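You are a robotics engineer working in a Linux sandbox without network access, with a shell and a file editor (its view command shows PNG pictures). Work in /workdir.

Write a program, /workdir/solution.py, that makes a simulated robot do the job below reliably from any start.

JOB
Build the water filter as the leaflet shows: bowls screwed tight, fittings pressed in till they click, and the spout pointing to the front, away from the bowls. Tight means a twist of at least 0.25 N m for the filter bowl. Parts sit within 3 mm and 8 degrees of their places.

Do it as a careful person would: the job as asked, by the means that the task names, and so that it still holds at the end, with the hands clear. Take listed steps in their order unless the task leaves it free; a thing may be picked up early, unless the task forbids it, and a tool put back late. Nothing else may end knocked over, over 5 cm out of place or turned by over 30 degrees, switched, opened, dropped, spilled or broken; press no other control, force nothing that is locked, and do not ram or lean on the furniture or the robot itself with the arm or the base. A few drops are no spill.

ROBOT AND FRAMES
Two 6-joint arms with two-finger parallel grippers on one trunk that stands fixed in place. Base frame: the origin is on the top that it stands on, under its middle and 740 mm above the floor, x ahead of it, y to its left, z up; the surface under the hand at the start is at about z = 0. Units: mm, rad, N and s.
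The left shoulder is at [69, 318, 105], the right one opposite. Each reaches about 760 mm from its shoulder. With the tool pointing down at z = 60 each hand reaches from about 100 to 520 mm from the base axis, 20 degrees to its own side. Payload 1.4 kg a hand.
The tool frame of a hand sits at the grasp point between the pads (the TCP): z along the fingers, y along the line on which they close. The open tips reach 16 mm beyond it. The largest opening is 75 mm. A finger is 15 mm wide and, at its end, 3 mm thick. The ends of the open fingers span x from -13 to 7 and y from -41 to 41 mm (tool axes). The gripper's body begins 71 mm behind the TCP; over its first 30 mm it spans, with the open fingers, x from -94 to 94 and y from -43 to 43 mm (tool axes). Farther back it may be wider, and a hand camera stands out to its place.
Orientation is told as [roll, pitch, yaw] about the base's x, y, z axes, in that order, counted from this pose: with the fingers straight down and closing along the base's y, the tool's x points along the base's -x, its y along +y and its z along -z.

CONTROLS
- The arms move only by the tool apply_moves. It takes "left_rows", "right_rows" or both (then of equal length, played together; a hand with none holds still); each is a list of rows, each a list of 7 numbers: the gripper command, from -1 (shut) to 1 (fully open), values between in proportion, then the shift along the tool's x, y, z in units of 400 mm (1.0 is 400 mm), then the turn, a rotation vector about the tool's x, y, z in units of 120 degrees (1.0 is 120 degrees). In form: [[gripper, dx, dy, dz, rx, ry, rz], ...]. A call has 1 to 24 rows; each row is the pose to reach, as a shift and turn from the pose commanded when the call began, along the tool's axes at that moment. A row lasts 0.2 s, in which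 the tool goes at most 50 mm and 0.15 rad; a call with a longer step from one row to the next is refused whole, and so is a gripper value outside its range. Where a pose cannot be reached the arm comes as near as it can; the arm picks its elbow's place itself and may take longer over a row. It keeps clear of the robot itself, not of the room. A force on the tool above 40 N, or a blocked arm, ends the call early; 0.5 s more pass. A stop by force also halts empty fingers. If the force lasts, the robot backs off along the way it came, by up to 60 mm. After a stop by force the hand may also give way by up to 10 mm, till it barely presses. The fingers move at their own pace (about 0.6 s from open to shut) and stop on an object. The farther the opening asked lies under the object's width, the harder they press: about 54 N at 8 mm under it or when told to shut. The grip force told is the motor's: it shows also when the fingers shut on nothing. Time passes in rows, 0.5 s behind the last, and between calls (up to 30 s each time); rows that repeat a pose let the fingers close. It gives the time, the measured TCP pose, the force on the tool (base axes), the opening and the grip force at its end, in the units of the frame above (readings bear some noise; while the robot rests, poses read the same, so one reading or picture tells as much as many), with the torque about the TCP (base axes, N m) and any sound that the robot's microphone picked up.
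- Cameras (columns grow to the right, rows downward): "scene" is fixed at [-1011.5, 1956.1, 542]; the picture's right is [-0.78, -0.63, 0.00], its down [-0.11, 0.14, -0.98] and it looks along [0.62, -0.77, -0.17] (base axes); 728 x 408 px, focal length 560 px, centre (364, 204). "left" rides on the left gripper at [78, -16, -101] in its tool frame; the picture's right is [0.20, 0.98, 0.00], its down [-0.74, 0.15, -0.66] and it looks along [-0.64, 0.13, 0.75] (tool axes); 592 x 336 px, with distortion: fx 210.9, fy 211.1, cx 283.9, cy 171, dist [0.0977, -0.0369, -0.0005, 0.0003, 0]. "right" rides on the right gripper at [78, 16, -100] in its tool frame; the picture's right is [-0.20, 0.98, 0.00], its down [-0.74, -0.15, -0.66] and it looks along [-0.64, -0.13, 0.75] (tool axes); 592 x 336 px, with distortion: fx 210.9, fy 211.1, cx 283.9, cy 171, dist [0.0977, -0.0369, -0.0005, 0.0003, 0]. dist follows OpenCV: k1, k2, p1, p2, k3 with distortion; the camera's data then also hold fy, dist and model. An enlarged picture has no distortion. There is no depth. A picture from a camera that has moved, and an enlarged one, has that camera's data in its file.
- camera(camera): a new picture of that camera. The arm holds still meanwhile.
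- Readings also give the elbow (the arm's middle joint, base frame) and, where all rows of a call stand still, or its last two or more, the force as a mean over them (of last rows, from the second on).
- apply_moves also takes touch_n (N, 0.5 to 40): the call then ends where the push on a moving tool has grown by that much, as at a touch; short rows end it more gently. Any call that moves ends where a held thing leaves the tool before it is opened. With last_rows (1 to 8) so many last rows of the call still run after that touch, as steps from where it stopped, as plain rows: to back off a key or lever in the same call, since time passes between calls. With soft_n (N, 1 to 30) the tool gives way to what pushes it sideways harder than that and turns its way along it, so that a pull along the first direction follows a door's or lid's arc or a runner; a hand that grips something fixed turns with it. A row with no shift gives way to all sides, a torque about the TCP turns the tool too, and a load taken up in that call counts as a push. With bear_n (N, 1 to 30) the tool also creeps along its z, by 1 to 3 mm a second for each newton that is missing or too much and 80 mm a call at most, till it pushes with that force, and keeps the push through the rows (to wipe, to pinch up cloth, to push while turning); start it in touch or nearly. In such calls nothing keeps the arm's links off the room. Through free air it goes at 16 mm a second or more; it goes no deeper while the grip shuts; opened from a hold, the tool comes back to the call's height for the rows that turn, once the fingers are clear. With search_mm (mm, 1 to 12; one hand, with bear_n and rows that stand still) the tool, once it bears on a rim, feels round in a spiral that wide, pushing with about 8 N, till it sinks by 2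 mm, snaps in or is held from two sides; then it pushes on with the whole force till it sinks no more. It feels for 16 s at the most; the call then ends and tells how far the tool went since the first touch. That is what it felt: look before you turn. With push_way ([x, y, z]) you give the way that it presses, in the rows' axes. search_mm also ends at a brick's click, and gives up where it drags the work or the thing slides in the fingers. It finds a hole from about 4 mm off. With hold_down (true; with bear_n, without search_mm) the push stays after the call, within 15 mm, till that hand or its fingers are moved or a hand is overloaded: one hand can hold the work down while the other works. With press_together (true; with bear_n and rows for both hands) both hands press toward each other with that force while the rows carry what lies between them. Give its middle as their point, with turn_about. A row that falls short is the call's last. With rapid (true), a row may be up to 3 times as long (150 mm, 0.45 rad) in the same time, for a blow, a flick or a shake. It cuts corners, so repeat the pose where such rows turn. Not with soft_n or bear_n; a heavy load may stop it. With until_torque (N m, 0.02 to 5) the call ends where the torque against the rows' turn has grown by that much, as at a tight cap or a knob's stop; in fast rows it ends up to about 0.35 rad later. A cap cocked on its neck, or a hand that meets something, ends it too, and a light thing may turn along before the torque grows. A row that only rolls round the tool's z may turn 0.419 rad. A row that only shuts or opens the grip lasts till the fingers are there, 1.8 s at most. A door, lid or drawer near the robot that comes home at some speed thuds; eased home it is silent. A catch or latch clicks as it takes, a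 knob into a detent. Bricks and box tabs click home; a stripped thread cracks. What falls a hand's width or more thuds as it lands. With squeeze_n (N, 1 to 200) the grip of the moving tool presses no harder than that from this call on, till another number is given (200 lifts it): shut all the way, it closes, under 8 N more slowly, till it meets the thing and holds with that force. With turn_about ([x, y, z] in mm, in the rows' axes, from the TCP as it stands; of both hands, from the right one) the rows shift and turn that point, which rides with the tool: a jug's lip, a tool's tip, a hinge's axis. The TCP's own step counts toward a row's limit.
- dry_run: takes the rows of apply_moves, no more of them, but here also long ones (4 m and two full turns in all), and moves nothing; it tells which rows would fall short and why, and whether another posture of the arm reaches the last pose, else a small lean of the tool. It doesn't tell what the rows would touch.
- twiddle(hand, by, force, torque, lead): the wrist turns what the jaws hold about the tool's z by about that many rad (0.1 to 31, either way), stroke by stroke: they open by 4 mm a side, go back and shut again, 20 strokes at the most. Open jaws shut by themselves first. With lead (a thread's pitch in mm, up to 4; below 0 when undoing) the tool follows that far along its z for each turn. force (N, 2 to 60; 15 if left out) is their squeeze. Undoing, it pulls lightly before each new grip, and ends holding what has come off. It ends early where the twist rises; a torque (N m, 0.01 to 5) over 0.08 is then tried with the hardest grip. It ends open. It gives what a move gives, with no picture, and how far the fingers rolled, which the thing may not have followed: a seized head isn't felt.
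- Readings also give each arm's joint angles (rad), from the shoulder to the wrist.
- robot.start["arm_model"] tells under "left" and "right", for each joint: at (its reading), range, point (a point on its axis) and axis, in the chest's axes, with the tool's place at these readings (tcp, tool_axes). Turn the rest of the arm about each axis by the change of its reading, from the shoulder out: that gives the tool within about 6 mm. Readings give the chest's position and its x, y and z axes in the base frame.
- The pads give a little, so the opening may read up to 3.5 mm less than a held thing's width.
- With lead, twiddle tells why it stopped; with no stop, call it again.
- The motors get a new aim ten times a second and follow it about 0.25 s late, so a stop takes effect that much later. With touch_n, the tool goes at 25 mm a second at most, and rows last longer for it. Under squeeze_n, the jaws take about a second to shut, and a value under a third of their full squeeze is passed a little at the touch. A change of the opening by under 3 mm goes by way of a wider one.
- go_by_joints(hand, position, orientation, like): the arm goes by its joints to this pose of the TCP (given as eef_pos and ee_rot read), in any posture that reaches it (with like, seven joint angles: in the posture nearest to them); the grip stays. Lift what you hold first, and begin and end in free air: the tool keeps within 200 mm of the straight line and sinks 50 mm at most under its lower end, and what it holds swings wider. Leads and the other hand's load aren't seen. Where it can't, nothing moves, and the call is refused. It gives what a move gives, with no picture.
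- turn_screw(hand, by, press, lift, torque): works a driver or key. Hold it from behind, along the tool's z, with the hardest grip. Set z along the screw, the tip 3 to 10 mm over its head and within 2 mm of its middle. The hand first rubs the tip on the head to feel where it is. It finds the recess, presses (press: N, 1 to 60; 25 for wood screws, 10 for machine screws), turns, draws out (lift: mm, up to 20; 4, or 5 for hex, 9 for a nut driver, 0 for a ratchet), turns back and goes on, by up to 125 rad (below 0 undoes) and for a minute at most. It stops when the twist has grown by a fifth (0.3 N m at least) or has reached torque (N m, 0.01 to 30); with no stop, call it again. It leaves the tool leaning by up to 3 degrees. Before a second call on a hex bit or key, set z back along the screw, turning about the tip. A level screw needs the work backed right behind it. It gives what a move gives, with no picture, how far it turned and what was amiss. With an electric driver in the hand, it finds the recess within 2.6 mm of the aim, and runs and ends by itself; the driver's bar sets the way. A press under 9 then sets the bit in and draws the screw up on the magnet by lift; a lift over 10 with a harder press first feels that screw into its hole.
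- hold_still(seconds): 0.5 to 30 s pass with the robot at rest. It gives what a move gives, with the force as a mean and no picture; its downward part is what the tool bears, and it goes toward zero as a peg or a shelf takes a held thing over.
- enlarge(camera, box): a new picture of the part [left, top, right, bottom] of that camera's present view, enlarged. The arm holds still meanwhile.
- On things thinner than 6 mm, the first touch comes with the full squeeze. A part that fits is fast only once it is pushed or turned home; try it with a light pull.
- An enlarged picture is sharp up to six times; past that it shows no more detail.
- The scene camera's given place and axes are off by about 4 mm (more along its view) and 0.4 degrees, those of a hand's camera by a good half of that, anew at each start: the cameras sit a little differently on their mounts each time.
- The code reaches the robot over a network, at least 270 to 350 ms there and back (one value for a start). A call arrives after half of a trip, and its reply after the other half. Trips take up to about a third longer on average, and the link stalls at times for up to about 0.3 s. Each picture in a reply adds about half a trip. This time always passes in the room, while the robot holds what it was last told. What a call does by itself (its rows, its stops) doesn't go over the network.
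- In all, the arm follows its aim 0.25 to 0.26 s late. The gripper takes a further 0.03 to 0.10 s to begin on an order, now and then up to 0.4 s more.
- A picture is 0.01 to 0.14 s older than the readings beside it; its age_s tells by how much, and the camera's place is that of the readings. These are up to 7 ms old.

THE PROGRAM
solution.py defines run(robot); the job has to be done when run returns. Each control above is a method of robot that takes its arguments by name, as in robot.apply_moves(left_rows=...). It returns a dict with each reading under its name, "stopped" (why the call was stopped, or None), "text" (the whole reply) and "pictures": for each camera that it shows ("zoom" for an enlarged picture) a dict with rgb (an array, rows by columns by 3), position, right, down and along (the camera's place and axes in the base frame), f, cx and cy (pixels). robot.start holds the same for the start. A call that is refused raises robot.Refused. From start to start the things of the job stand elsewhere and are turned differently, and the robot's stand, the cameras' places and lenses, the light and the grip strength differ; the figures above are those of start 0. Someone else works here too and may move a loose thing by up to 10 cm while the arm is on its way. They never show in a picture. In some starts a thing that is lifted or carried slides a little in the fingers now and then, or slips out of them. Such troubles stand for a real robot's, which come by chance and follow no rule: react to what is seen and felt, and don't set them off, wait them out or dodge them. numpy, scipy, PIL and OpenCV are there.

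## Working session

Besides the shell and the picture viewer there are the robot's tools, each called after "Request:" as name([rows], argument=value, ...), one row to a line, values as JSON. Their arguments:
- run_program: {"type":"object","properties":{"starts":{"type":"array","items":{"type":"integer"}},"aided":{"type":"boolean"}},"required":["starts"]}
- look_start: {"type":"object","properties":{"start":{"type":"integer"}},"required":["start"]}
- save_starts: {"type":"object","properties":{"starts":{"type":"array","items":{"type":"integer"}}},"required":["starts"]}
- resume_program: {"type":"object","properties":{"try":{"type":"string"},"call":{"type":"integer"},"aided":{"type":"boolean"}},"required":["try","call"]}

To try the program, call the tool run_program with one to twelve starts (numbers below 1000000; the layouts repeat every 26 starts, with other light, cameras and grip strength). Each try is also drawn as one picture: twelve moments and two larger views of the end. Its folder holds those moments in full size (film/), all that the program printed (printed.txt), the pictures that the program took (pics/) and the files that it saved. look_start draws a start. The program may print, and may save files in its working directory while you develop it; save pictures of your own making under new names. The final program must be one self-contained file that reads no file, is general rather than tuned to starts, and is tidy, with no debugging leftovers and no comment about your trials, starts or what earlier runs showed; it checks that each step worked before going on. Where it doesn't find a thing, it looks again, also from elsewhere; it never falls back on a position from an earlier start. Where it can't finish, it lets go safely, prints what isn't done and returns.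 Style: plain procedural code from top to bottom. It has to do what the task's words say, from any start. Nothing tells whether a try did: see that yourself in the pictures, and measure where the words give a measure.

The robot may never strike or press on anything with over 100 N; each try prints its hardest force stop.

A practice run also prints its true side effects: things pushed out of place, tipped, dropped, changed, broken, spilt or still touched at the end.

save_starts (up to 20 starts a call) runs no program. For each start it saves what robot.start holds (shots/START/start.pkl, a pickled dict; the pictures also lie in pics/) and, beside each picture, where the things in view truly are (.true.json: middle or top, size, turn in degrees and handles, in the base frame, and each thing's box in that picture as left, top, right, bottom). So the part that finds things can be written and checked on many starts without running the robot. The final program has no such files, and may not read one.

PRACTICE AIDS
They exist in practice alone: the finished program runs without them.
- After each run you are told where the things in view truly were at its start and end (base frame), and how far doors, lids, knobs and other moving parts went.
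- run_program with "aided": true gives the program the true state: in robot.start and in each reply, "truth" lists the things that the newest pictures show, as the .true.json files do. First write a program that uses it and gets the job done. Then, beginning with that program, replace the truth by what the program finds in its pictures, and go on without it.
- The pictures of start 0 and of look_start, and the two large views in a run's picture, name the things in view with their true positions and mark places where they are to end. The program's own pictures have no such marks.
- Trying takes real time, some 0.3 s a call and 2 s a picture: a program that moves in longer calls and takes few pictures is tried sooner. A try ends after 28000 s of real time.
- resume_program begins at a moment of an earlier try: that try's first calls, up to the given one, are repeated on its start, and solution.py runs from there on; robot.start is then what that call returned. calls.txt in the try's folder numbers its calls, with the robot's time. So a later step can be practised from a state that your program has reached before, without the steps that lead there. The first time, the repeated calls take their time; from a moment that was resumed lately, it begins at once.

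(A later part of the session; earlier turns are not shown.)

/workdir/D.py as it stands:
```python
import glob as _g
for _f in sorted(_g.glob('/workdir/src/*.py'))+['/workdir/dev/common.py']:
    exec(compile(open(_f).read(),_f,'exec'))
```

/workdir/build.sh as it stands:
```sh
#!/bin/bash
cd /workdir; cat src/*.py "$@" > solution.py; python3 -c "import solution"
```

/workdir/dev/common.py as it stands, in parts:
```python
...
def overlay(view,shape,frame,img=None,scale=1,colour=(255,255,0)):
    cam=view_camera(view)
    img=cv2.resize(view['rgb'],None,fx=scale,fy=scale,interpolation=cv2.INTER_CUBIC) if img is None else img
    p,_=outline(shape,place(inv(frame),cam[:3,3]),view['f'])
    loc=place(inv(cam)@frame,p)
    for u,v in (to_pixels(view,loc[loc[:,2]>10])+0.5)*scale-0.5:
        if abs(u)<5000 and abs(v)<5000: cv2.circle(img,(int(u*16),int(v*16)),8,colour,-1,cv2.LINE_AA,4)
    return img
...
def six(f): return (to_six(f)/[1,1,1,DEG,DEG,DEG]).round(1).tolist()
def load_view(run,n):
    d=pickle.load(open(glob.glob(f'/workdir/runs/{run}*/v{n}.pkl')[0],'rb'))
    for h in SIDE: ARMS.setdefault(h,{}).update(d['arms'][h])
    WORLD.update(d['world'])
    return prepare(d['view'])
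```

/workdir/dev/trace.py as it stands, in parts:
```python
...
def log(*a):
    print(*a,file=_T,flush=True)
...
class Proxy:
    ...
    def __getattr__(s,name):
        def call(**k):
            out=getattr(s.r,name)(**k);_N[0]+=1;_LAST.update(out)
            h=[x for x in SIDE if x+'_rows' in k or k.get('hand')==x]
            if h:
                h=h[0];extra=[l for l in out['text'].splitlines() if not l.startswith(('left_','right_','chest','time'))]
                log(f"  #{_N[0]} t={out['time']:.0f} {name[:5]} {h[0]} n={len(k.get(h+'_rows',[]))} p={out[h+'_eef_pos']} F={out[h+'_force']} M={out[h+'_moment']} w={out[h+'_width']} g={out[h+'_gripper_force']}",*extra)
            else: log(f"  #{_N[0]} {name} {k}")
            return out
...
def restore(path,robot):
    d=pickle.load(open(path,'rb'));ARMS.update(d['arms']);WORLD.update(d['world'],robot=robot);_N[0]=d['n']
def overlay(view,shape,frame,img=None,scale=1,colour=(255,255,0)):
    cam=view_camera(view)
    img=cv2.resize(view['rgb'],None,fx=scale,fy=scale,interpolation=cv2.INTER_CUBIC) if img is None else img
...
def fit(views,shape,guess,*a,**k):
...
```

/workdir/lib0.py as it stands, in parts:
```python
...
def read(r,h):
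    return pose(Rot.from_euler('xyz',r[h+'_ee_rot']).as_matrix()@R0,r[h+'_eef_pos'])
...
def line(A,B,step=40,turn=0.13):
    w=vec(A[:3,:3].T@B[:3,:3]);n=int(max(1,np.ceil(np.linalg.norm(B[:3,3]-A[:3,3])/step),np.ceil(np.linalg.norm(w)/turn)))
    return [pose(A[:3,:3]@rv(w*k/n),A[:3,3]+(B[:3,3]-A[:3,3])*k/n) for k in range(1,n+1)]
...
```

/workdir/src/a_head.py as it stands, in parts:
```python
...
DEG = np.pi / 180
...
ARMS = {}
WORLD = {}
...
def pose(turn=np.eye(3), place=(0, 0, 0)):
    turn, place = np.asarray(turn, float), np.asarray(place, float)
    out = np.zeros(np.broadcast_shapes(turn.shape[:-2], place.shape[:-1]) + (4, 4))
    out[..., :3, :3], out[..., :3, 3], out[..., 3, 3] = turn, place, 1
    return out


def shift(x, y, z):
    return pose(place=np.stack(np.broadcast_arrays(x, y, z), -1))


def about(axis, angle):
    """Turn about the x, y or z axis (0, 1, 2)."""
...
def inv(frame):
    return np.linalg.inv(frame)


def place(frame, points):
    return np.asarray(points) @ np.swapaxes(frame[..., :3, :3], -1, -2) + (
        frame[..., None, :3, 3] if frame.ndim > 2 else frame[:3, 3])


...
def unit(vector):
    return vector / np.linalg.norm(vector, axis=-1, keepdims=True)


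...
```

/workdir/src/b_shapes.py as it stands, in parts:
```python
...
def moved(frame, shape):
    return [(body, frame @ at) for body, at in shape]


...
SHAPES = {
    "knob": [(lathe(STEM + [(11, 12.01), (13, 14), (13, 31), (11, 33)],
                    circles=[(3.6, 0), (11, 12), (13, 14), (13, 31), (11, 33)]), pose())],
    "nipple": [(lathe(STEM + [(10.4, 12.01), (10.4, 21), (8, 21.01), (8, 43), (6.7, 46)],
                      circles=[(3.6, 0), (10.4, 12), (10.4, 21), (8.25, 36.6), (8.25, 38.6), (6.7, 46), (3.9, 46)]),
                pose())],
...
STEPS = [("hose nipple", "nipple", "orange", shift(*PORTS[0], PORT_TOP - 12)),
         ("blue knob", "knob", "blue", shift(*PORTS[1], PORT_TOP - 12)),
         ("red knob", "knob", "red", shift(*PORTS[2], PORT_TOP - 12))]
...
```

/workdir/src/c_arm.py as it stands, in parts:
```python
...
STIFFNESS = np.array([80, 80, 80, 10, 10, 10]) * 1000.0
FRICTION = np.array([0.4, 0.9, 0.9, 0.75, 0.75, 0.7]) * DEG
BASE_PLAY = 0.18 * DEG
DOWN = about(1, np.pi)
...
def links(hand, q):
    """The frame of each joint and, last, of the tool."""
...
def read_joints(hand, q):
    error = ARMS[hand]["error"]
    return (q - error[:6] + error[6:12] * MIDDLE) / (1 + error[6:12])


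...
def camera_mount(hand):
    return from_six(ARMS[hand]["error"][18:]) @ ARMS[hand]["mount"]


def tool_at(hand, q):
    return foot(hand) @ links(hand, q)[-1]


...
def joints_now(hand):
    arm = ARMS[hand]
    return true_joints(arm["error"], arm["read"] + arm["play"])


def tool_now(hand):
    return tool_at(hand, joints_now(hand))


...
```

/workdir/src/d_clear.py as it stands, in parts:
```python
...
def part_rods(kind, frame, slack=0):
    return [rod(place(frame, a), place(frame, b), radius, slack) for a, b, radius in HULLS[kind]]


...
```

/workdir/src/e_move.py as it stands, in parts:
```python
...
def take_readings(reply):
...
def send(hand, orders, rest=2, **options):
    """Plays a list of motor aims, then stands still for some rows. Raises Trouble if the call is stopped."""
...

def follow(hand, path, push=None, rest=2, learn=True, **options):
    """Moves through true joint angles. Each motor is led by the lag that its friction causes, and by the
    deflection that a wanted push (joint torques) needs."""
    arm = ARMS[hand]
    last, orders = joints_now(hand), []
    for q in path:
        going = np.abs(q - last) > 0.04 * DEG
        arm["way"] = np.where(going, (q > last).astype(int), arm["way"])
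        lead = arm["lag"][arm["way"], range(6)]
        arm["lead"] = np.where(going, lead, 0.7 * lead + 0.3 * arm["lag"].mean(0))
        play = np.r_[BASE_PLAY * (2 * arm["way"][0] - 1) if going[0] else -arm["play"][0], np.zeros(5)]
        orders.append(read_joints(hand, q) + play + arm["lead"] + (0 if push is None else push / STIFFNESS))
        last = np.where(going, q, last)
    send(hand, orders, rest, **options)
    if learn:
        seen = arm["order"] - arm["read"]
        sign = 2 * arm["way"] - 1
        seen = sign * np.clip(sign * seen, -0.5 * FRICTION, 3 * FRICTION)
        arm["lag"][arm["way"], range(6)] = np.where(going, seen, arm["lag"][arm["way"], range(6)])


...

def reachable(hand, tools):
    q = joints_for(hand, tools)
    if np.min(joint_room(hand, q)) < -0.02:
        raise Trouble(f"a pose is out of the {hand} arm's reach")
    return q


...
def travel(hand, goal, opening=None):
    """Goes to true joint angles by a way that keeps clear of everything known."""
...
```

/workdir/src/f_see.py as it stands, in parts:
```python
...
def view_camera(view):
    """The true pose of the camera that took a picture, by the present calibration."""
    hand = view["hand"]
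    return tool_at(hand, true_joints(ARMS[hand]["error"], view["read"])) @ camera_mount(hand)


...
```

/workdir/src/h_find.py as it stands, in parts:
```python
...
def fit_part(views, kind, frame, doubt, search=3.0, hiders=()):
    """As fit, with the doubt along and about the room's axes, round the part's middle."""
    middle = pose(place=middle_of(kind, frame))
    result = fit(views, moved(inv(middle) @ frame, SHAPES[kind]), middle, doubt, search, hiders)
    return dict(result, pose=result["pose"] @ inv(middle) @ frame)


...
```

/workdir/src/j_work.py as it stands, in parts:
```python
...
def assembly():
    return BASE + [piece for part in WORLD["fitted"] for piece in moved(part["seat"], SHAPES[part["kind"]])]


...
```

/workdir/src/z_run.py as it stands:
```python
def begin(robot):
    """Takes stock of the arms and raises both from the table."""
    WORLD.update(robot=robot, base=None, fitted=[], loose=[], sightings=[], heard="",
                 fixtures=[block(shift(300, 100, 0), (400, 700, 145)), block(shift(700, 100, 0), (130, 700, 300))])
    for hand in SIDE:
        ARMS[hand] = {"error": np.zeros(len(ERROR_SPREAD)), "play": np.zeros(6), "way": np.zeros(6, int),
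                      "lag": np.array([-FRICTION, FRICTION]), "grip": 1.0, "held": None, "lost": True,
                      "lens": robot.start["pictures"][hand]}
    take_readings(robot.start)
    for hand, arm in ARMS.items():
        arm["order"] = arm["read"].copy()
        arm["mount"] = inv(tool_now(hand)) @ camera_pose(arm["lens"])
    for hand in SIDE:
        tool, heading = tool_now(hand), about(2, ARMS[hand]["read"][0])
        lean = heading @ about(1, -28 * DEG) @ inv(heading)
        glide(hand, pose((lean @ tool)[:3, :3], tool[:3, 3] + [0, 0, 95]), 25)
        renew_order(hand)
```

View /workdir/tmp/m.png

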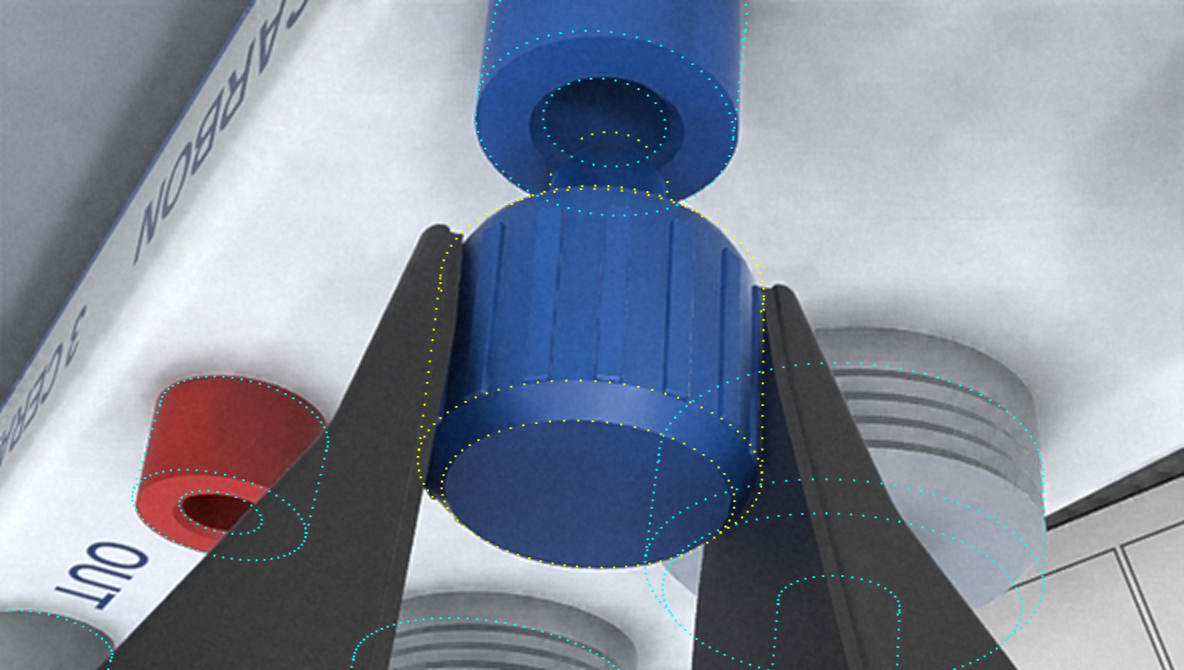

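```bash
cd /workdir && cat > t.py <<'EOF'
from D import *
seat=STEPS[1][3]
v=load_view('014',130);hand='left'
held=ARMS[hand]['held'];K=view_camera(v)@inv(camera_mount(hand))@held['in_hand'];hid=part_rods('knob',K)
f=WORLD['base']@seat
for s in (5,3,1.5,1): f=fit([v],moved(inv(seat),assembly()),f,(8,8,8,.03,.03,.03),s,hid)['pose']
rel=inv(view_camera(v))@f
v=load_view('014',139);K=view_camera(v)@inv(camera_mount(hand))@held['in_hand'];hid=part_rods('knob',K)
f=view_camera(v)@rel
for s in (5,3,1.5,1): r=fit([v],moved(inv(seat),assembly()),f,(8,8,8,.03,.03,.03),s,hid);f=r['pose']
print(r['score'],six(inv(WORLD['base']@seat)@f))
k=K
for s in (2,1.5,1):
    rk=fit_part([v],'knob',k,(8,8,8,.1,.1,.1),s);k=rk['pose']
print(six(inv(f)@k),place(inv(f)@k,[0,0,16.5]))
cam=view_camera(v)[:3,3]
ray=unit(place(k,[0,0,16.5])-cam)
for d in (0,2,4,5,6): print(d,place(inv(f),place(k,[0,0,16.5])+d*ray))
k2=pose(place=4.5*ray)@k
img=overlay(v,moved(inv(seat),assembly()),f,scale=4,colour=(0,255,255));img=overlay(v,SHAPES['knob'],k2,img,scale=4)
img=np.clip(255*(img/255.)**.6,0,255).astype(np.uint8)
cv2.imwrite('tmp/m.png',img[100:1200,750:1650,::-1])
EOF
python3 t.py
```

```text
0.7860958000130364 [-3.0, -4.6, -8.1, -1.7, 1.2, -0.2]
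[2.4, 1.9, 12.8, -0.4, -1.8, 90.2] [ 2.   1.7 29.3]
0 [ 2.   1.7 29.3]
2 [ 3.4  2.5 28.2]
4 [ 4.8  3.3 27.1]
5 [ 5.5  3.7 26.5]
6 [ 6.2  4.2 26. ]
```

View /workdir/tmp/m.png

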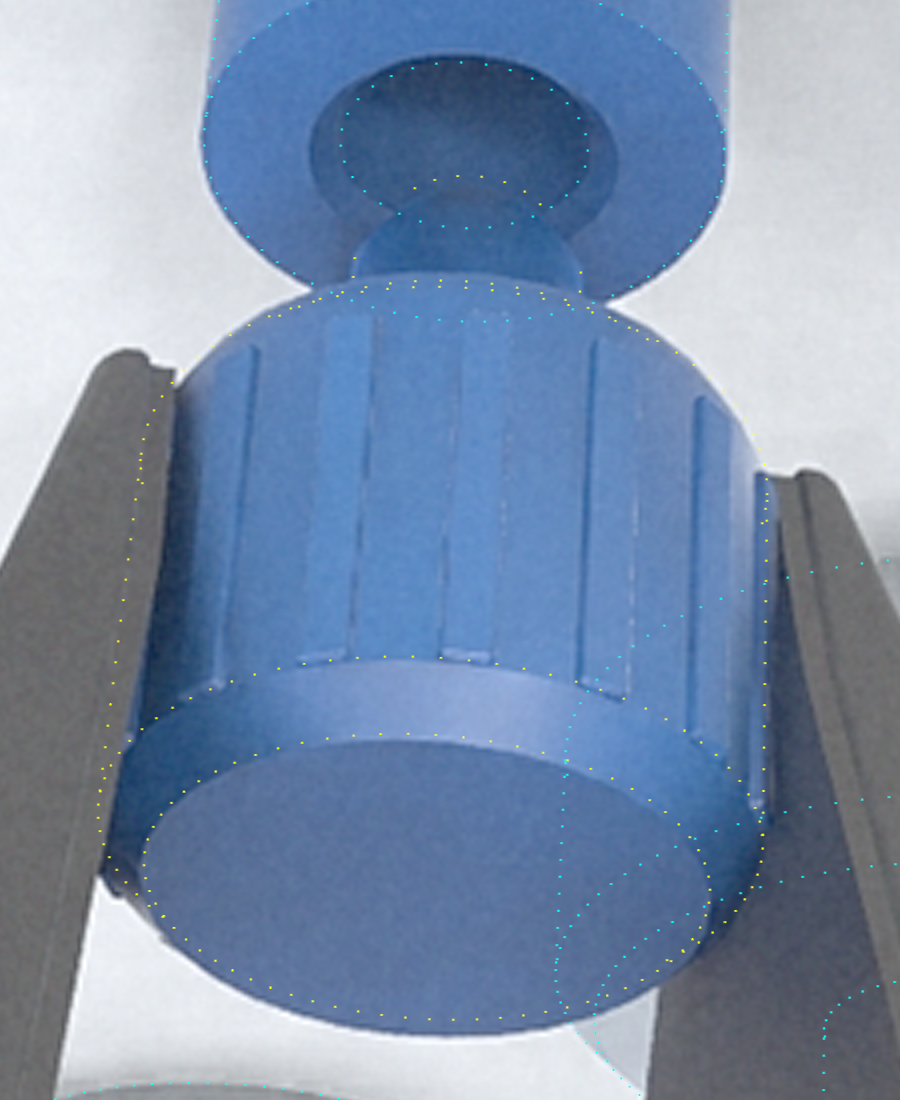

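```bash
cd /workdir && cat > dev/m2.py <<'EOF'
def run(robot):
    robot=Proxy(robot)
    restore('/workdir/runs/014_start1/state_109.pkl',robot)
    take_readings(robot.start)
    hand='left';arm=ARMS[hand];out=[]
    R=np.random.default_rng(1)
    for k,(x,y,z,lean,yaw) in enumerate([(406,137,150,20,-30),(200,150,150,20,-60),(480,300,200,35,30)]):
        tool=shift(x,y,z)@about(2,yaw*DEG)@about(1,-lean*DEG)@DOWN
        travel(hand,reachable(hand,tool))
        q0=arm['read'].copy()
        for i in range(26):
            o=q0+R.uniform(-1,1,6)*FRICTION*(2.2 if i%2 else 1.6)
            before=(arm['order'].copy(),arm['read'].copy())
            n=1 if i<16 else 6
            send(hand,np.linspace(arm['order'],o,n+1)[1:],rest=3)
            out.append((k,n,*before,o,arm['read'].copy()))
        for i in range(6):
            c=q0+R.uniform(-1,1,6)*FRICTION*.5
            before=(arm['order'].copy(),arm['read'].copy())
            amp=np.linspace(1.7,0.3,10)*(-1)**np.arange(10)*(-1)**i
            send(hand,[c+a*FRICTION for a in amp for _ in range(2)]+[c],rest=2)
            out.append((k,0,*before,c,arm['read'].copy()))
    pickle.dump(out,open('fr.pkl','wb'))
EOF
./build.sh dev/trace.py dev/m2.py
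```

```text
(no output)
```

Request:
resume_program(try="014_start1", call=109)

```text
start 1: the program ran to its end; ended at 507 s after 111 calls; force stops 0; side effects: none; picture: runs/015_start1/film.png
truly, at the start (base frame, mm): filter base middle [450.0, 97.0, 36.0], turned -84.0 degrees; seal ring middle [208.0, 310.0, 23.0], turned 96.0 degrees; sediment cartridge middle [425.0, 373.0, 43.0], turned 42.0 degrees; seal ring middle [218.0, 224.0, 23.0], turned 96.0 degrees; carbon cartridge middle [330.0, 285.0, 43.0], turned -50.0 degrees; seal ring middle [227.0, 139.0, 23.0], turned 96.0 degrees; ceramic cartridge middle [558.0, 303.0, 43.0], turned 84.0 degrees; filter bowl middle [306.0, -191.0, 54.0], turned 71.0 degrees; filter bowl middle [406.0, -180.0, 54.0], turned 107.0 degrees; filter bowl middle [490.0, -134.0, 54.0], turned 76.0 degrees; hose nipple middle [184.0, -25.0, 23.0], turned 154.0 degrees; blue knob middle [134.0, -100.0, 17.0], turned 115.0 degrees; red knob middle [309.0, 16.0, 17.0], turned 68.0 degrees; spout middle [238.0, -130.0, 73.0], turned 0.0 degrees; corner post middle [410.0, -260.0, 50.0], turned 90.0 degrees; glass peg middle [454.0, -260.0, 60.0], turned 90.0 degrees
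truly, at the end (base frame, mm): filter base middle [450.0, 97.0, 36.0], turned -84.0 degrees; seal ring middle [208.0, 310.0, 23.0], turned 96.0 degrees; sediment cartridge middle [425.0, 373.0, 43.0], turned 42.0 degrees; seal ring middle [218.0, 224.0, 23.0], turned 96.0 degrees; carbon cartridge middle [330.0, 285.0, 43.0], turned -50.0 degrees; seal ring middle [227.0, 139.0, 23.0], turned 96.0 degrees; ceramic cartridge middle [558.0, 303.0, 43.0], turned 84.0 degrees; filter bowl middle [306.0, -191.0, 54.0], turned 71.0 degrees; filter bowl middle [406.0, -180.0, 54.0], turned 107.0 degrees; filter bowl middle [490.0, -134.0, 54.0], turned 76.0 degrees; hose nipple middle [396.0, 224.0, 59.0], turned -169.0 degrees; blue knob middle [134.0, -100.0, 17.0], turned 115.0 degrees; red knob middle [309.0, 16.0, 17.0], turned 68.0 degrees; spout middle [238.0, -130.0, 73.0], turned 0.0 degrees; ring board middle [218.0, 224.0, 12.0], turned -84.0 degrees; long rail middle [267.0, -560.0, 7.0], turned -90.0 degrees
```

```bash
cd /workdir && cat > t.py <<'EOF'
from D import *
np.set_printoptions(precision=2,suppress=True,linewidth=200)
out=pickle.load(open('runs/015_start1/fr.pkl','rb'))
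W,H=400,260
img=np.full((3*H,6*W//2*1,3),255,np.uint8) if 0 else np.full((3*H,6*220,3),255,np.uint8)
for k in range(3):
    for j in range(6):
        ox,oy=j*220+110,k*H+H//2
        for g in range(-3,4):
            cv2.line(img,(ox+g*30,oy-120),(ox+g*30,oy+120),(220,220,220) if g else (0,0,0));cv2.line(img,(ox-100,oy+g*60),(ox+100,oy+g*60),(220,220,220) if g else (0,0,0))
        for kk,n,o0,r0,o,r in out:
            if kk==k:
                x=(o-r0)[j]/DEG;y=(o-r)[j]/DEG
                cv2.circle(img,(int(ox+x*30),int(oy-y*60)),3,{0:(0,160,0),1:(0,0,255),6:(255,0,0)}[n],-1)
    d=np.array([(o-r)/DEG for kk,n,o0,r0,o,r in out if kk==k and n==0]);print(k,'dither lag');print(d)
cv2.imwrite('tmp/m.png',img)
EOF
python3 t.py
```

```text
0 dither lag
[[ 0.   -0.32 -0.24 -0.33 -0.07  0.03]
 [ 0.1  -0.11  0.12  0.04 -0.09 -0.07]
 [ 0.01 -0.29 -0.51  0.17 -0.    0.12]
 [ 0.01 -0.49  0.04 -0.1  -0.03 -0.03]
 [ 0.13 -0.23 -0.36 -0.    0.09 -0.09]
 [ 0.03 -0.3   0.15 -0.16 -0.03 -0.11]]
1 dither lag
[[-0.15 -0.05 -0.53  0.04  0.04  0.25]
 [-0.06 -0.09 -0.24  0.11 -0.12  0.01]
 [-0.06 -0.23 -0.08 -0.03  0.09  0.24]
 [-0.04  0.06 -0.26  0.08 -0.16 -0.28]
 [ 0.05  0.11 -0.25 -0.1   0.01  0.06]
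 [ 0.14 -0.03 -0.06  0.12 -0.26 -0.27]]
2 dither lag
[[-0.15 -0.07 -0.86  0.59  0.21  0.35]
 [-0.1  -0.25  0.28  0.14  0.15  0.15]
 [-0.01 -0.21 -0.56  0.29 -0.06  0.06]
 [-0.1  -0.12 -0.7   0.14  0.12  0.02]
 [-0.15 -0.12 -0.42  0.02  0.27  0.09]
 [-0.04  0.14 -0.2  -0.01 -0.03  0.05]]
```

View /workdir/tmp/m.png

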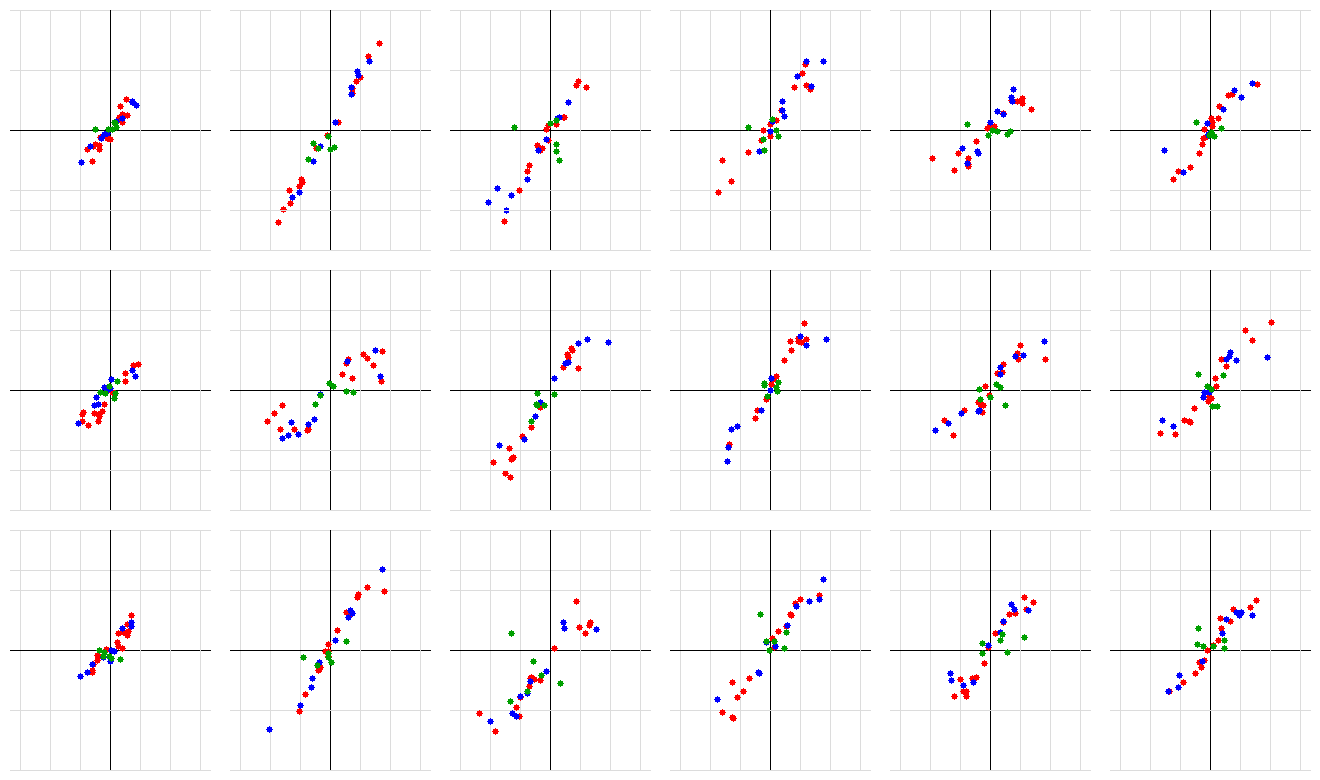

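```bash
cd /workdir && cat > t.py <<'EOF'
from D import *
np.set_printoptions(precision=2,suppress=True,linewidth=200,floatmode='fixed',sign=' ')
out=pickle.load(open('runs/015_start1/fr.pkl','rb'))
for kk,n,o0,r0,o,r in out:
    if kk in(0,2): print(kk,n,(o-r0)/DEG,(r-r0)/DEG,(o-r)/DEG)
EOF
python3 t.py
```

```text
0 1 [ 0.02  1.30 -1.02  1.08 -0.45 -0.17] [ 0.18  0.07 -0.01  0.14 -0.26 -0.17] [-0.16  1.22 -1.01  0.93 -0.19  0.00]
0 1 [ 0.40 -0.43  0.21 -1.70  1.10  0.29] [ 0.15 -0.12  0.12 -0.65  0.58  0.10] [ 0.25 -0.32  0.09 -1.05  0.52  0.19]
0 1 [-0.54  0.87 -0.67  0.40 -1.19 -0.14] [-0.27  0.07 -0.08  0.08 -0.52 -0.01] [-0.27  0.81 -0.59  0.32 -0.68 -0.13]
0 1 [-0.58 -0.96  0.97 -0.30  0.15  1.57] [-0.05 -0.14  0.15 -0.12  0.10  0.81] [-0.53 -0.82  0.82 -0.18  0.06  0.76]
0 1 [ 0.59  0.76 -0.06  0.01 -0.71  0.33] [ 0.35  0.15 -0.13  0.12 -0.23 -0.06] [ 0.24  0.61  0.07 -0.11 -0.47  0.40]
0 1 [-0.32 -1.55  0.44  1.34  0.71  0.63] [-0.20 -0.24  0.23  0.67  0.22  0.05] [-0.12 -1.32  0.21  0.67  0.49  0.57]
0 1 [-0.74  0.29 -0.40 -1.29  0.46  0.08] [-0.41  0.16 -0.14 -0.44  0.18  0.03] [-0.33  0.13 -0.26 -0.85  0.27  0.05]
0 1 [ 0.42 -0.91  1.21  0.23 -0.03  0.04] [ 0.31 -0.04  0.50  0.07 -0.10 -0.15] [ 0.12 -0.87  0.71  0.16  0.07  0.19]
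0 1 [-0.50  1.00 -0.11  0.82 -0.71  0.09] [-0.25  0.13 -0.12  0.12 -0.11 -0.04] [-0.24  0.87  0.01  0.71 -0.60  0.12]
0 1 [-0.34 -1.71  0.89  1.21  1.38 -0.64] [-0.01 -0.16  0.14  0.47  1.04 -0.01] [-0.32 -1.55  0.75  0.74  0.34 -0.63]
0 1 [-0.07 -1.31 -0.24  0.07 -0.09 -1.04] [ 0.08 -0.08  0.07 -0.11 -0.13 -0.34] [-0.14 -1.23 -0.31  0.18  0.03 -0.69]
0 1 [-0.36  0.74  0.48  1.18 -1.93 -0.26] [-0.10  0.05  0.27  0.09 -1.45 -0.03] [-0.26  0.69  0.20  1.09 -0.47 -0.23]
0 1 [ 0.75 -0.09 -0.75 -1.58  1.10  0.76] [ 0.28  0.01 -0.06 -1.06  0.65  0.16] [ 0.47 -0.09 -0.68 -0.52  0.45  0.60]
0 1 [ 0.54  1.66 -0.31 -0.21  0.92 -1.23] [ 0.03  0.22  0.04 -0.21  0.45 -0.41] [ 0.52  1.44 -0.35 -0.00  0.47 -0.82]
0 1 [ 0.36 -1.35 -0.04  0.03 -0.72 -0.34] [-0.03 -0.34  0.13 -0.06 -0.14  0.04] [ 0.40 -1.01 -0.17  0.09 -0.58 -0.39]
0 1 [ 0.31 -1.02 -1.52 -0.73 -1.06 -0.22] [ 0.10 -0.08 -0.00 -0.36 -0.67 -0.08] [ 0.21 -0.94 -1.52 -0.38 -0.39 -0.14]
0 6 [-0.64  0.71 -1.46  1.80  0.76 -0.05] [-0.36  0.12 -0.12  0.65  0.29  0.04] [-0.27  0.59 -1.34  1.14  0.48 -0.10]
0 6 [ 0.88  0.73  0.23  0.08  0.25 -0.88] [ 0.46  0.02  0.05 -0.06 -0.06 -0.17] [ 0.42  0.71  0.19  0.14  0.31 -0.71]
0 6 [ 0.40 -0.55 -1.74 -0.36 -0.42  0.82] [ 0.21 -0.02 -0.77 -0.01 -0.06  0.16] [ 0.19 -0.53 -0.97 -0.36 -0.35  0.65]
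0 6 [-0.09 -1.26 -0.76  0.41  0.77 -0.07] [-0.03 -0.14  0.07 -0.06  0.09 -0.18] [-0.06 -1.12 -0.83  0.47  0.68  0.11]
0 6 [-0.30  1.33  0.31  0.40  0.01 -0.05] [-0.16  0.18  0.10  0.08 -0.11  0.02] [-0.14  1.15  0.21  0.32  0.13 -0.07]
0 6 [-0.94 -1.00 -1.29  0.03 -0.37  0.46] [-0.41  0.03 -0.21  0.06  0.02  0.12] [-0.53 -1.04 -1.09 -0.03 -0.39  0.34]
0 6 [ 0.76  0.93  0.61  1.21  0.46  1.04] [ 0.27 -0.04  0.14  0.06  0.20  0.49] [ 0.48  0.97  0.47  1.15  0.26  0.55]
0 6 [ 0.21  0.18 -2.05  0.49 -0.92 -1.52] [ 0.07  0.05 -0.83  0.26 -0.61 -1.17] [ 0.14  0.13 -1.21  0.23 -0.31 -0.35]
0 6 [-0.18  0.95 -0.13  0.91  0.70 -0.00] [-0.11  0.04  0.02  0.03  0.17  0.10] [-0.07  0.91 -0.15  0.89  0.54 -0.10]
0 6 [ 0.74 -0.30 -0.37  1.39 -0.76  1.41] [ 0.28 -0.02 -0.03  0.67 -0.20  0.63] [ 0.46 -0.28 -0.35  0.72 -0.56  0.78]
0 0 [-0.48  0.01  0.22 -0.17  0.60  0.39] [-0.49  0.33  0.47  0.16  0.67  0.36] [ 0.00 -0.32 -0.24 -0.33 -0.07  0.03]
0 0 [ 0.18 -0.05  0.02 -0.73 -0.07  0.00] [ 0.08  0.06 -0.10 -0.77  0.03  0.07] [ 0.10 -0.11  0.12  0.04 -0.09 -0.07]
0 0 [-0.07  0.16  0.33  0.07  0.09 -0.46] [-0.08  0.44  0.84 -0.10  0.09 -0.58] [ 0.01 -0.29 -0.51  0.17 -0.00  0.12]
0 0 [ 0.08 -0.72 -1.18  0.27  0.25  0.05] [ 0.07 -0.23 -1.22  0.38  0.27  0.09] [ 0.01 -0.49  0.04 -0.10 -0.03 -0.03]
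0 0 [ 0.16 -0.55  0.22  0.20 -0.75 -0.02] [ 0.02 -0.32  0.58  0.20 -0.84  0.07] [ 0.13 -0.23 -0.36 -0.00  0.09 -0.09]
0 0 [ 0.23 -0.39  0.21 -0.22  0.68  0.14] [ 0.20 -0.09  0.06 -0.06  0.71  0.25] [ 0.03 -0.30  0.15 -0.16 -0.03 -0.11]
2 1 [-0.39 -0.07 -0.33  0.27 -0.60 -0.89] [-0.28 -0.16  0.17 -0.04 -0.13 -0.35] [-0.11  0.09 -0.50  0.31 -0.47 -0.55]
2 1 [ 0.23  0.71 -0.63  1.65 -0.18 -0.27] [ 0.10  0.11 -0.15  0.74  0.05  0.02] [ 0.13  0.60 -0.48  0.91 -0.23 -0.29]
2 1 [ 0.57 -0.04 -0.68 -1.21  1.15  1.36] [ 0.15 -0.02 -0.06 -0.06  0.27  0.64] [ 0.42 -0.03 -0.61 -1.15  0.88  0.71]
2 1 [ 0.28 -0.81  0.88 -1.57 -0.78 -0.19] [ 0.00 -0.06  0.07 -0.54 -0.09 -0.02] [ 0.28 -0.75  0.80 -1.04 -0.69 -0.17]
2 1 [-0.11 -0.30  1.33 -0.89  0.17 -1.34] [-0.11 -0.01  0.93 -0.21 -0.10 -0.64] [ 0.01 -0.29  0.41 -0.68  0.27 -0.69]
2 1 [-0.59 -1.01  0.99  0.85  1.21 -1.05] [-0.21  0.01  0.62  0.07  0.53 -0.42] [-0.38 -1.02  0.37  0.78  0.68 -0.63]
2 1 [ 0.57 -0.04 -1.82  0.53 -1.00  0.79] [ 0.33  0.07 -0.46  0.15 -0.50  0.12] [ 0.24 -0.11 -1.36  0.39 -0.50  0.67]
2 1 [-0.41 -0.37 -0.98 -1.24 -0.78  0.40] [-0.33 -0.02 -0.20 -0.11 -0.01  0.03] [-0.09 -0.35 -0.79 -1.13 -0.77  0.36]
2 1 [ 0.30  0.94 -0.51  0.15  0.86 -0.07] [ 0.23  0.03 -0.01  0.11  0.25 -0.06] [ 0.06  0.92 -0.49  0.04  0.61 -0.01]
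2 1 [-0.60 -0.37 -2.34  0.07 -0.04 -0.47] [-0.25 -0.05 -1.28 -0.12 -0.09 -0.08] [-0.35 -0.32 -1.06  0.19  0.05 -0.39]
2 1 [ 0.63  0.26  0.15  1.01  0.66  0.12] [ 0.32 -0.06  0.12  0.17  0.06  0.04] [ 0.31  0.32  0.03  0.84  0.60  0.07]
2 1 [-0.56  1.81 -1.11  0.68 -0.88  0.27] [-0.32  0.83 -0.15  0.09 -0.19  0.11] [-0.24  0.97 -0.95  0.59 -0.69  0.16]
2 1 [ 0.42  0.55 -1.03 -1.07  0.46  0.35] [ 0.39 -0.08  0.08 -0.28  0.00 -0.16] [ 0.03  0.63 -1.10 -0.79  0.46  0.52]
2 1 [-0.41  1.24 -0.60  0.73  1.47  1.56] [-0.23  0.19 -0.14  0.16  0.68  0.74] [-0.18  1.04 -0.46  0.57  0.79  0.82]
2 1 [ 0.46 -0.15  1.35 -0.69 -0.44  0.69] [ 0.18 -0.12  0.88 -0.20  0.02  0.21] [ 0.29 -0.03  0.47 -0.48 -0.46  0.48]
2 1 [ 0.70  0.93  1.19 -1.26 -1.17 -0.34] [ 0.12  0.06  0.91 -0.72 -0.39 -0.13] [ 0.58  0.87  0.28 -0.54 -0.78 -0.20]
2 6 [ 0.40 -0.97 -2.00 -0.36 -0.88  0.56] [ 0.04 -0.04 -0.80  0.02 -0.28  0.05] [ 0.36 -0.93 -1.19 -0.39 -0.59  0.52]
2 6 [-0.99 -2.03 -1.27  0.87 -0.54  1.07] [-0.55 -0.70 -0.21  0.14  0.01  0.45] [-0.44 -1.33 -1.06  0.73 -0.55  0.62]
2 6 [ 0.03  0.18  0.49  1.66  0.80 -1.38] [ 0.21  0.01  0.13  0.82  0.12 -0.68] [-0.19  0.16  0.36  0.84  0.68 -0.70]
2 6 [ 0.70  0.68 -0.75 -1.76 -1.31  0.89] [ 0.24  0.02 -0.02 -0.93 -0.91  0.26] [ 0.47  0.66 -0.73 -0.83 -0.40  0.63]
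2 6 [-0.58 -0.57 -1.12  1.33  0.36 -1.06] [-0.34 -0.09 -0.01  0.51  0.06 -0.45] [-0.24 -0.48 -1.11  0.81  0.29 -0.62]
2 6 [ 0.06 -0.63  0.46 -0.37  1.27  0.43] [ 0.07 -0.00 -0.00  0.01  0.61  0.14] [-0.01 -0.62  0.46 -0.37  0.66  0.28]
2 6 [ 0.71  0.74 -0.66  0.18 -0.05  1.00] [ 0.32  0.12 -0.14  0.12 -0.12  0.42] [ 0.39  0.61 -0.52  0.07  0.07  0.57]
2 6 [-0.74 -0.36 -0.11 -0.11  0.46 -0.26] [-0.37 -0.15  0.24 -0.24 -0.02 -0.07] [-0.37 -0.21 -0.36  0.13  0.48 -0.19]
2 6 [ 0.16  0.63 -0.99  0.60  0.70 -1.01] [ 0.17  0.09 -0.21  0.19 -0.06 -0.59] [-0.02  0.54 -0.78  0.41  0.76 -0.42]
2 6 [-0.21  1.76  1.56  1.78 -1.30  1.41] [-0.09  0.43  1.22  0.61 -0.78  0.84] [-0.12  1.34  0.35  1.17 -0.51  0.57]
2 0 [ 0.36 -0.06 -1.31 -0.32  1.16 -0.38] [ 0.51  0.00 -0.45 -0.91  0.95 -0.73] [-0.15 -0.07 -0.86  0.59  0.21  0.35]
2 0 [-0.21 -0.43 -1.30  0.15  0.36  0.48] [-0.11 -0.17 -1.58  0.01  0.20  0.33] [-0.10 -0.25  0.28  0.14  0.15  0.15]
2 0 [-0.35  0.04  0.35  0.55 -0.26 -0.23] [-0.34  0.25  0.91  0.26 -0.20 -0.29] [-0.01 -0.21 -0.56  0.29 -0.06  0.06]
2 0 [-0.01 -0.89 -0.77 -0.13 -0.26  0.50] [ 0.10 -0.77 -0.07 -0.27 -0.38  0.48] [-0.10 -0.12 -0.70  0.14  0.12  0.02]
2 0 [ 0.03 -0.06 -0.29  0.49  0.42 -0.42] [ 0.18  0.06  0.13  0.47  0.16 -0.51] [-0.15 -0.12 -0.42  0.02  0.27  0.09]
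2 0 [-0.18  0.55 -0.55 -0.01  0.59  0.11] [-0.14  0.41 -0.35  0.00  0.63  0.06] [-0.04  0.14 -0.20 -0.01 -0.03  0.05]
```

```bash
cd /workdir && python3 - <<'EOF'
import re
s=open('src/e_move.py').read()
a=s.index('def follow(');b=s.index('def reachable(')
s=s[:a]+'''def friction(hand, q):
    """How far each joint trails its motor's aim. At the shoulder that grows with the arm's reach."""
    shoulder, _, wrist = links(hand, q)[1:4]
    return FRICTION + [0, 0.0036 * DEG * np.linalg.norm((wrist - shoulder)[:2, 3]), 0, 0, 0, 0]


def follow(hand, path, push=0, rest=2, learn=True, **options):
    """Moves through true joint angles. Each motor is led by its friction, by its last seen sag, and by
    the deflection that a wanted push (joint torques) needs."""
    arm = ARMS[hand]
    first = last = joints_now(hand)
    orders = []
    for q in path:
        going = np.abs(q - last) > 0.04 * DEG
        arm["way"] = np.where(going, np.sign(q - last), 0.5 * arm["way"])
        lead = arm["way"] * friction(hand, q)
        play = np.r_[BASE_PLAY * arm["way"][0] if going[0] else -arm["play"][0], np.zeros(5)]
        orders.append(read_joints(hand, q) + play + lead + arm["sag"] + push / STIFFNESS)
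        last = np.where(going, q, last)
    send(hand, orders, rest, **options)
    if learn:
        arm["sag"] = np.where(going, np.clip(arm["order"] - arm["read"] - lead, -DEG, DEG), arm["sag"])


def miss(hand, goal, tip):
    """How far a point of the tool's frame is from where the goal pose would put it."""
    return place(goal, tip) - place(tool_now(hand), tip)


def settle(hand, goal, back, within, tip=(0, 0, 8), tries=5):
    """Works the tool onto a pose in free air. The joints stick in small moves, so it comes from the same
    way back each time, till it is within the tolerances along the room's axes."""
    q = reachable(hand, goal)
    away = reachable(hand, pose(place=back) @ goal) - q
    away = np.where(away < 0, -1, 1) * np.maximum(np.abs(away), LEAST_MOVE)
    for _ in range(tries):
        if np.linalg.norm(miss(hand, goal, tip) / within) < 1:
            return
        follow(hand, q + np.outer([1, 1.1, 0.6, 0.25, 0], away))


'''+s[b:]
open('src/e_move.py','w').write(s)
s=open('src/c_arm.py').read()
s=s.replace("FRICTION = np.array([0.4, 0.9, 0.9, 0.75, 0.75, 0.7]) * DEG","FRICTION = np.array([0.35, 0.4, 0.9, 0.75, 0.55, 0.6]) * DEG\nLEAST_MOVE = np.array([0.4, 0.6, 0.6, 0.9, 0.9, 0.9]) * DEG")
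open('src/c_arm.py','w').write(s)
s=open('src/z_run.py').read()
s=s.replace('"way": np.zeros(6, int),','"way": np.zeros(6),').replace('"lag": np.array([-FRICTION, FRICTION]),','"sag": np.zeros(6),')
open('src/z_run.py','w').write(s)
s=open('dev/trace.py').read()
s+='''
_follow=follow;_LAGS=[]
def follow(hand,path,*a,**k):
    q0=ARMS[hand]['read'].copy();_follow(hand,path,*a,**k);arm=ARMS[hand]
    if k.get('learn',True):
        _LAGS.append((hand,arm['read'].copy(),arm['way'].copy(),arm['order']-arm['read'],arm['read']-q0,np.array(_LAST[hand+'_joint angles']),arm['held'] is not None));pickle.dump(_LAGS,open('lags.pkl','wb'))
        log('    miss',(tool_at(hand,path[-1])-tool_now(hand))[:3,3],'sag',(arm['sag']/DEG).round(2).tolist())
'''
s=s.replace("extra=[l for l in out['text'].splitlines() if not l.startswith(('left_','right_','chest','time'))]","extra=[l for l in out['text'].splitlines() if not l.startswith(('left','right','chest','time'))]")
s=s.replace("ARMS.update(d['arms']);WORLD.update(d['world'],robot=robot);_N[0]=d['n']","ARMS.update(d['arms']);WORLD.update(d['world'],robot=robot);_N[0]=d['n']\n    for a in ARMS.values():\n        if 'sag' not in a: a.update(sag=np.zeros(6),way=np.zeros(6))")
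open('dev/trace.py','w').write(s)
EOF
cat > dev/m2.py <<'EOF'
def run(robot):
    robot=Proxy(robot)
    restore('/workdir/runs/014_start1/state_109.pkl',robot)
    take_readings(robot.start)
    hand='left';arm=ARMS[hand]
    R=np.random.default_rng(1)
    for k,(x,y,z,lean,yaw) in enumerate([(406,137,150,20,-30),(200,150,150,20,-60),(480,300,200,35,30),(330,0,150,25,40)]):
        tool=shift(x,y,z)@about(2,yaw*DEG)@about(1,-lean*DEG)@DOWN
        travel(hand,reachable(hand,shift(0,0,15)@tool))
        for i in range(4):
            g=shift(*R.uniform(-3,3,3))@tool;o=[]
            for t in range(4):
                settle(hand,g,(0,0,8),0.01,(8,0,25),1);o.append(miss(hand,g,(8,0,25)))
            print(k,*o)
EOF
./build.sh dev/trace.py dev/m2.py
```

```text
(no output)
```

Request:
resume_program(try="014_start1", call=109)

```text
start 1: the program crashed; ended at 343 s after 51 calls; force stops 0; side effects: none; picture: runs/016_start1/film.png
truly, at the start (base frame, mm): filter base middle [450.0, 97.0, 36.0], turned -84.0 degrees; seal ring middle [208.0, 310.0, 23.0], turned 96.0 degrees; sediment cartridge middle [425.0, 373.0, 43.0], turned 42.0 degrees; seal ring middle [218.0, 224.0, 23.0], turned 96.0 degrees; carbon cartridge middle [330.0, 285.0, 43.0], turned -50.0 degrees; seal ring middle [227.0, 139.0, 23.0], turned 96.0 degrees; ceramic cartridge middle [558.0, 303.0, 43.0], turned 84.0 degrees; filter bowl middle [306.0, -191.0, 54.0], turned 71.0 degrees; filter bowl middle [406.0, -180.0, 54.0], turned 107.0 degrees; filter bowl middle [490.0, -134.0, 54.0], turned 76.0 degrees; hose nipple middle [184.0, -25.0, 23.0], turned 154.0 degrees; blue knob middle [134.0, -100.0, 17.0], turned 115.0 degrees; red knob middle [309.0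, 16.0, 17.0], turned 68.0 degrees; spout middle [238.0, -130.0, 73.0], turned 0.0 degrees; corner post middle [410.0, -260.0, 50.0], turned 90.0 degrees; glass peg middle [454.0, -260.0, 60.0], turned 90.0 degrees
truly, at the end (base frame, mm): filter base middle [450.0, 97.0, 36.0], turned -84.0 degrees; seal ring middle [208.0, 310.0, 23.0], turned 96.0 degrees; sediment cartridge middle [425.0, 373.0, 43.0], turned 42.0 degrees; seal ring middle [218.0, 224.0, 23.0], turned 96.0 degrees; carbon cartridge middle [330.0, 285.0, 43.0], turned -50.0 degrees; seal ring middle [227.0, 139.0, 23.0], turned 96.0 degrees; ceramic cartridge middle [558.0, 303.0, 43.0], turned 84.0 degrees; filter bowl middle [306.0, -191.0, 54.0], turned 71.0 degrees; filter bowl middle [406.0, -180.0, 54.0], turned 107.0 degrees; filter bowl middle [490.0, -134.0, 54.0], turned 76.0 degrees; hose nipple middle [396.0, 224.0, 59.0], turned -169.0 degrees; blue knob middle [134.0, -100.0, 17.0], turned 115.0 degrees; red knob middle [309.0, 16.0, 17.0], turned 68.0 degrees; spout middle [238.0, -130.0, 73.0], turned 0.0 degrees; ring board middle [218.0, 224.0, 12.0], turned -84.0 degrees; long rail middle [267.0, -560.0, 7.0], turned -90.0 degrees
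0 [-0.2  1.1 -5.4] [ 0.2  2.2 -0.1] [0.7 1.  0.3] [1.  1.  0.6]
0 [-0.4  0.1  0.3] [ 0.2 -0.4  0.9] [-0.2  0.2 -1.1] [-0.7  0.9 -0.6]
0 [0.7 0.4 0.3] [-0.2  0.5  0.3] [-0.4  1.1  0.6] [ 1.6  0.3 -0.9]
0 [1.4 0.2 1.3] [-0.7  1.5 -0.2] [0.5 0.3 0.6] [ 0.3  1.8 -1.2]
1 [ 1.5  0.4 -0.9] [ 1.   1.  -1.1] [-0.1 -0.3  0. ] [-0.2  1.4  0.3]
1 [-0.   0.3  0.9] [ 1.3 -0.4 -1.1] [0.  0.5 1.3] [-0.4  0.6 -0.3]
1 [ 0.8 -0.7 -1.2] [0.1 1.3 0.3] [ 1.7 -0.4  0.5] [-0.5  0.8  1.1]
1 [ 1.3  0.8 -1. ] [0.7 0.5 0.6] [ 0.   0.8 -0.4] [ 0.1  0.3 -0.4]
2 [ 2.5  1.4 -6.4] [-1.2  1.1  1.1] [-0.5  1.5  0.4] [ 1.7  1.3 -0.3]
2 [-0.7 -1.5 -0.6] [-0.6  0.3  0.2] [0.5 0.8 0.1] [-0.7  0.9  0.4]
2 [1.1 1.8 0.5] [-0.7  2.1 -0.8] [-0.2  1.3 -0.8] [0.6 0.7 0.5]
2 [-0.2  3.8 -0.7] [0.5 1.6 0.5] [-0.5  2.7  1.2] [ 0.6  1.6 -1. ]
Traceback (most recent call last):
  File "solution.py", line 1386, in run
    travel(hand,reachable(hand,shift(0,0,15)@tool))
                ~~~~~~~~~^^^^^^^^^^^^^^^^^^^^^^^^^
  File "solution.py", line 473, in reachable
    raise Trouble(f"a pose is out of the {hand} arm's reach")
<run_path>.Trouble: a pose is out of the left arm's reach
```

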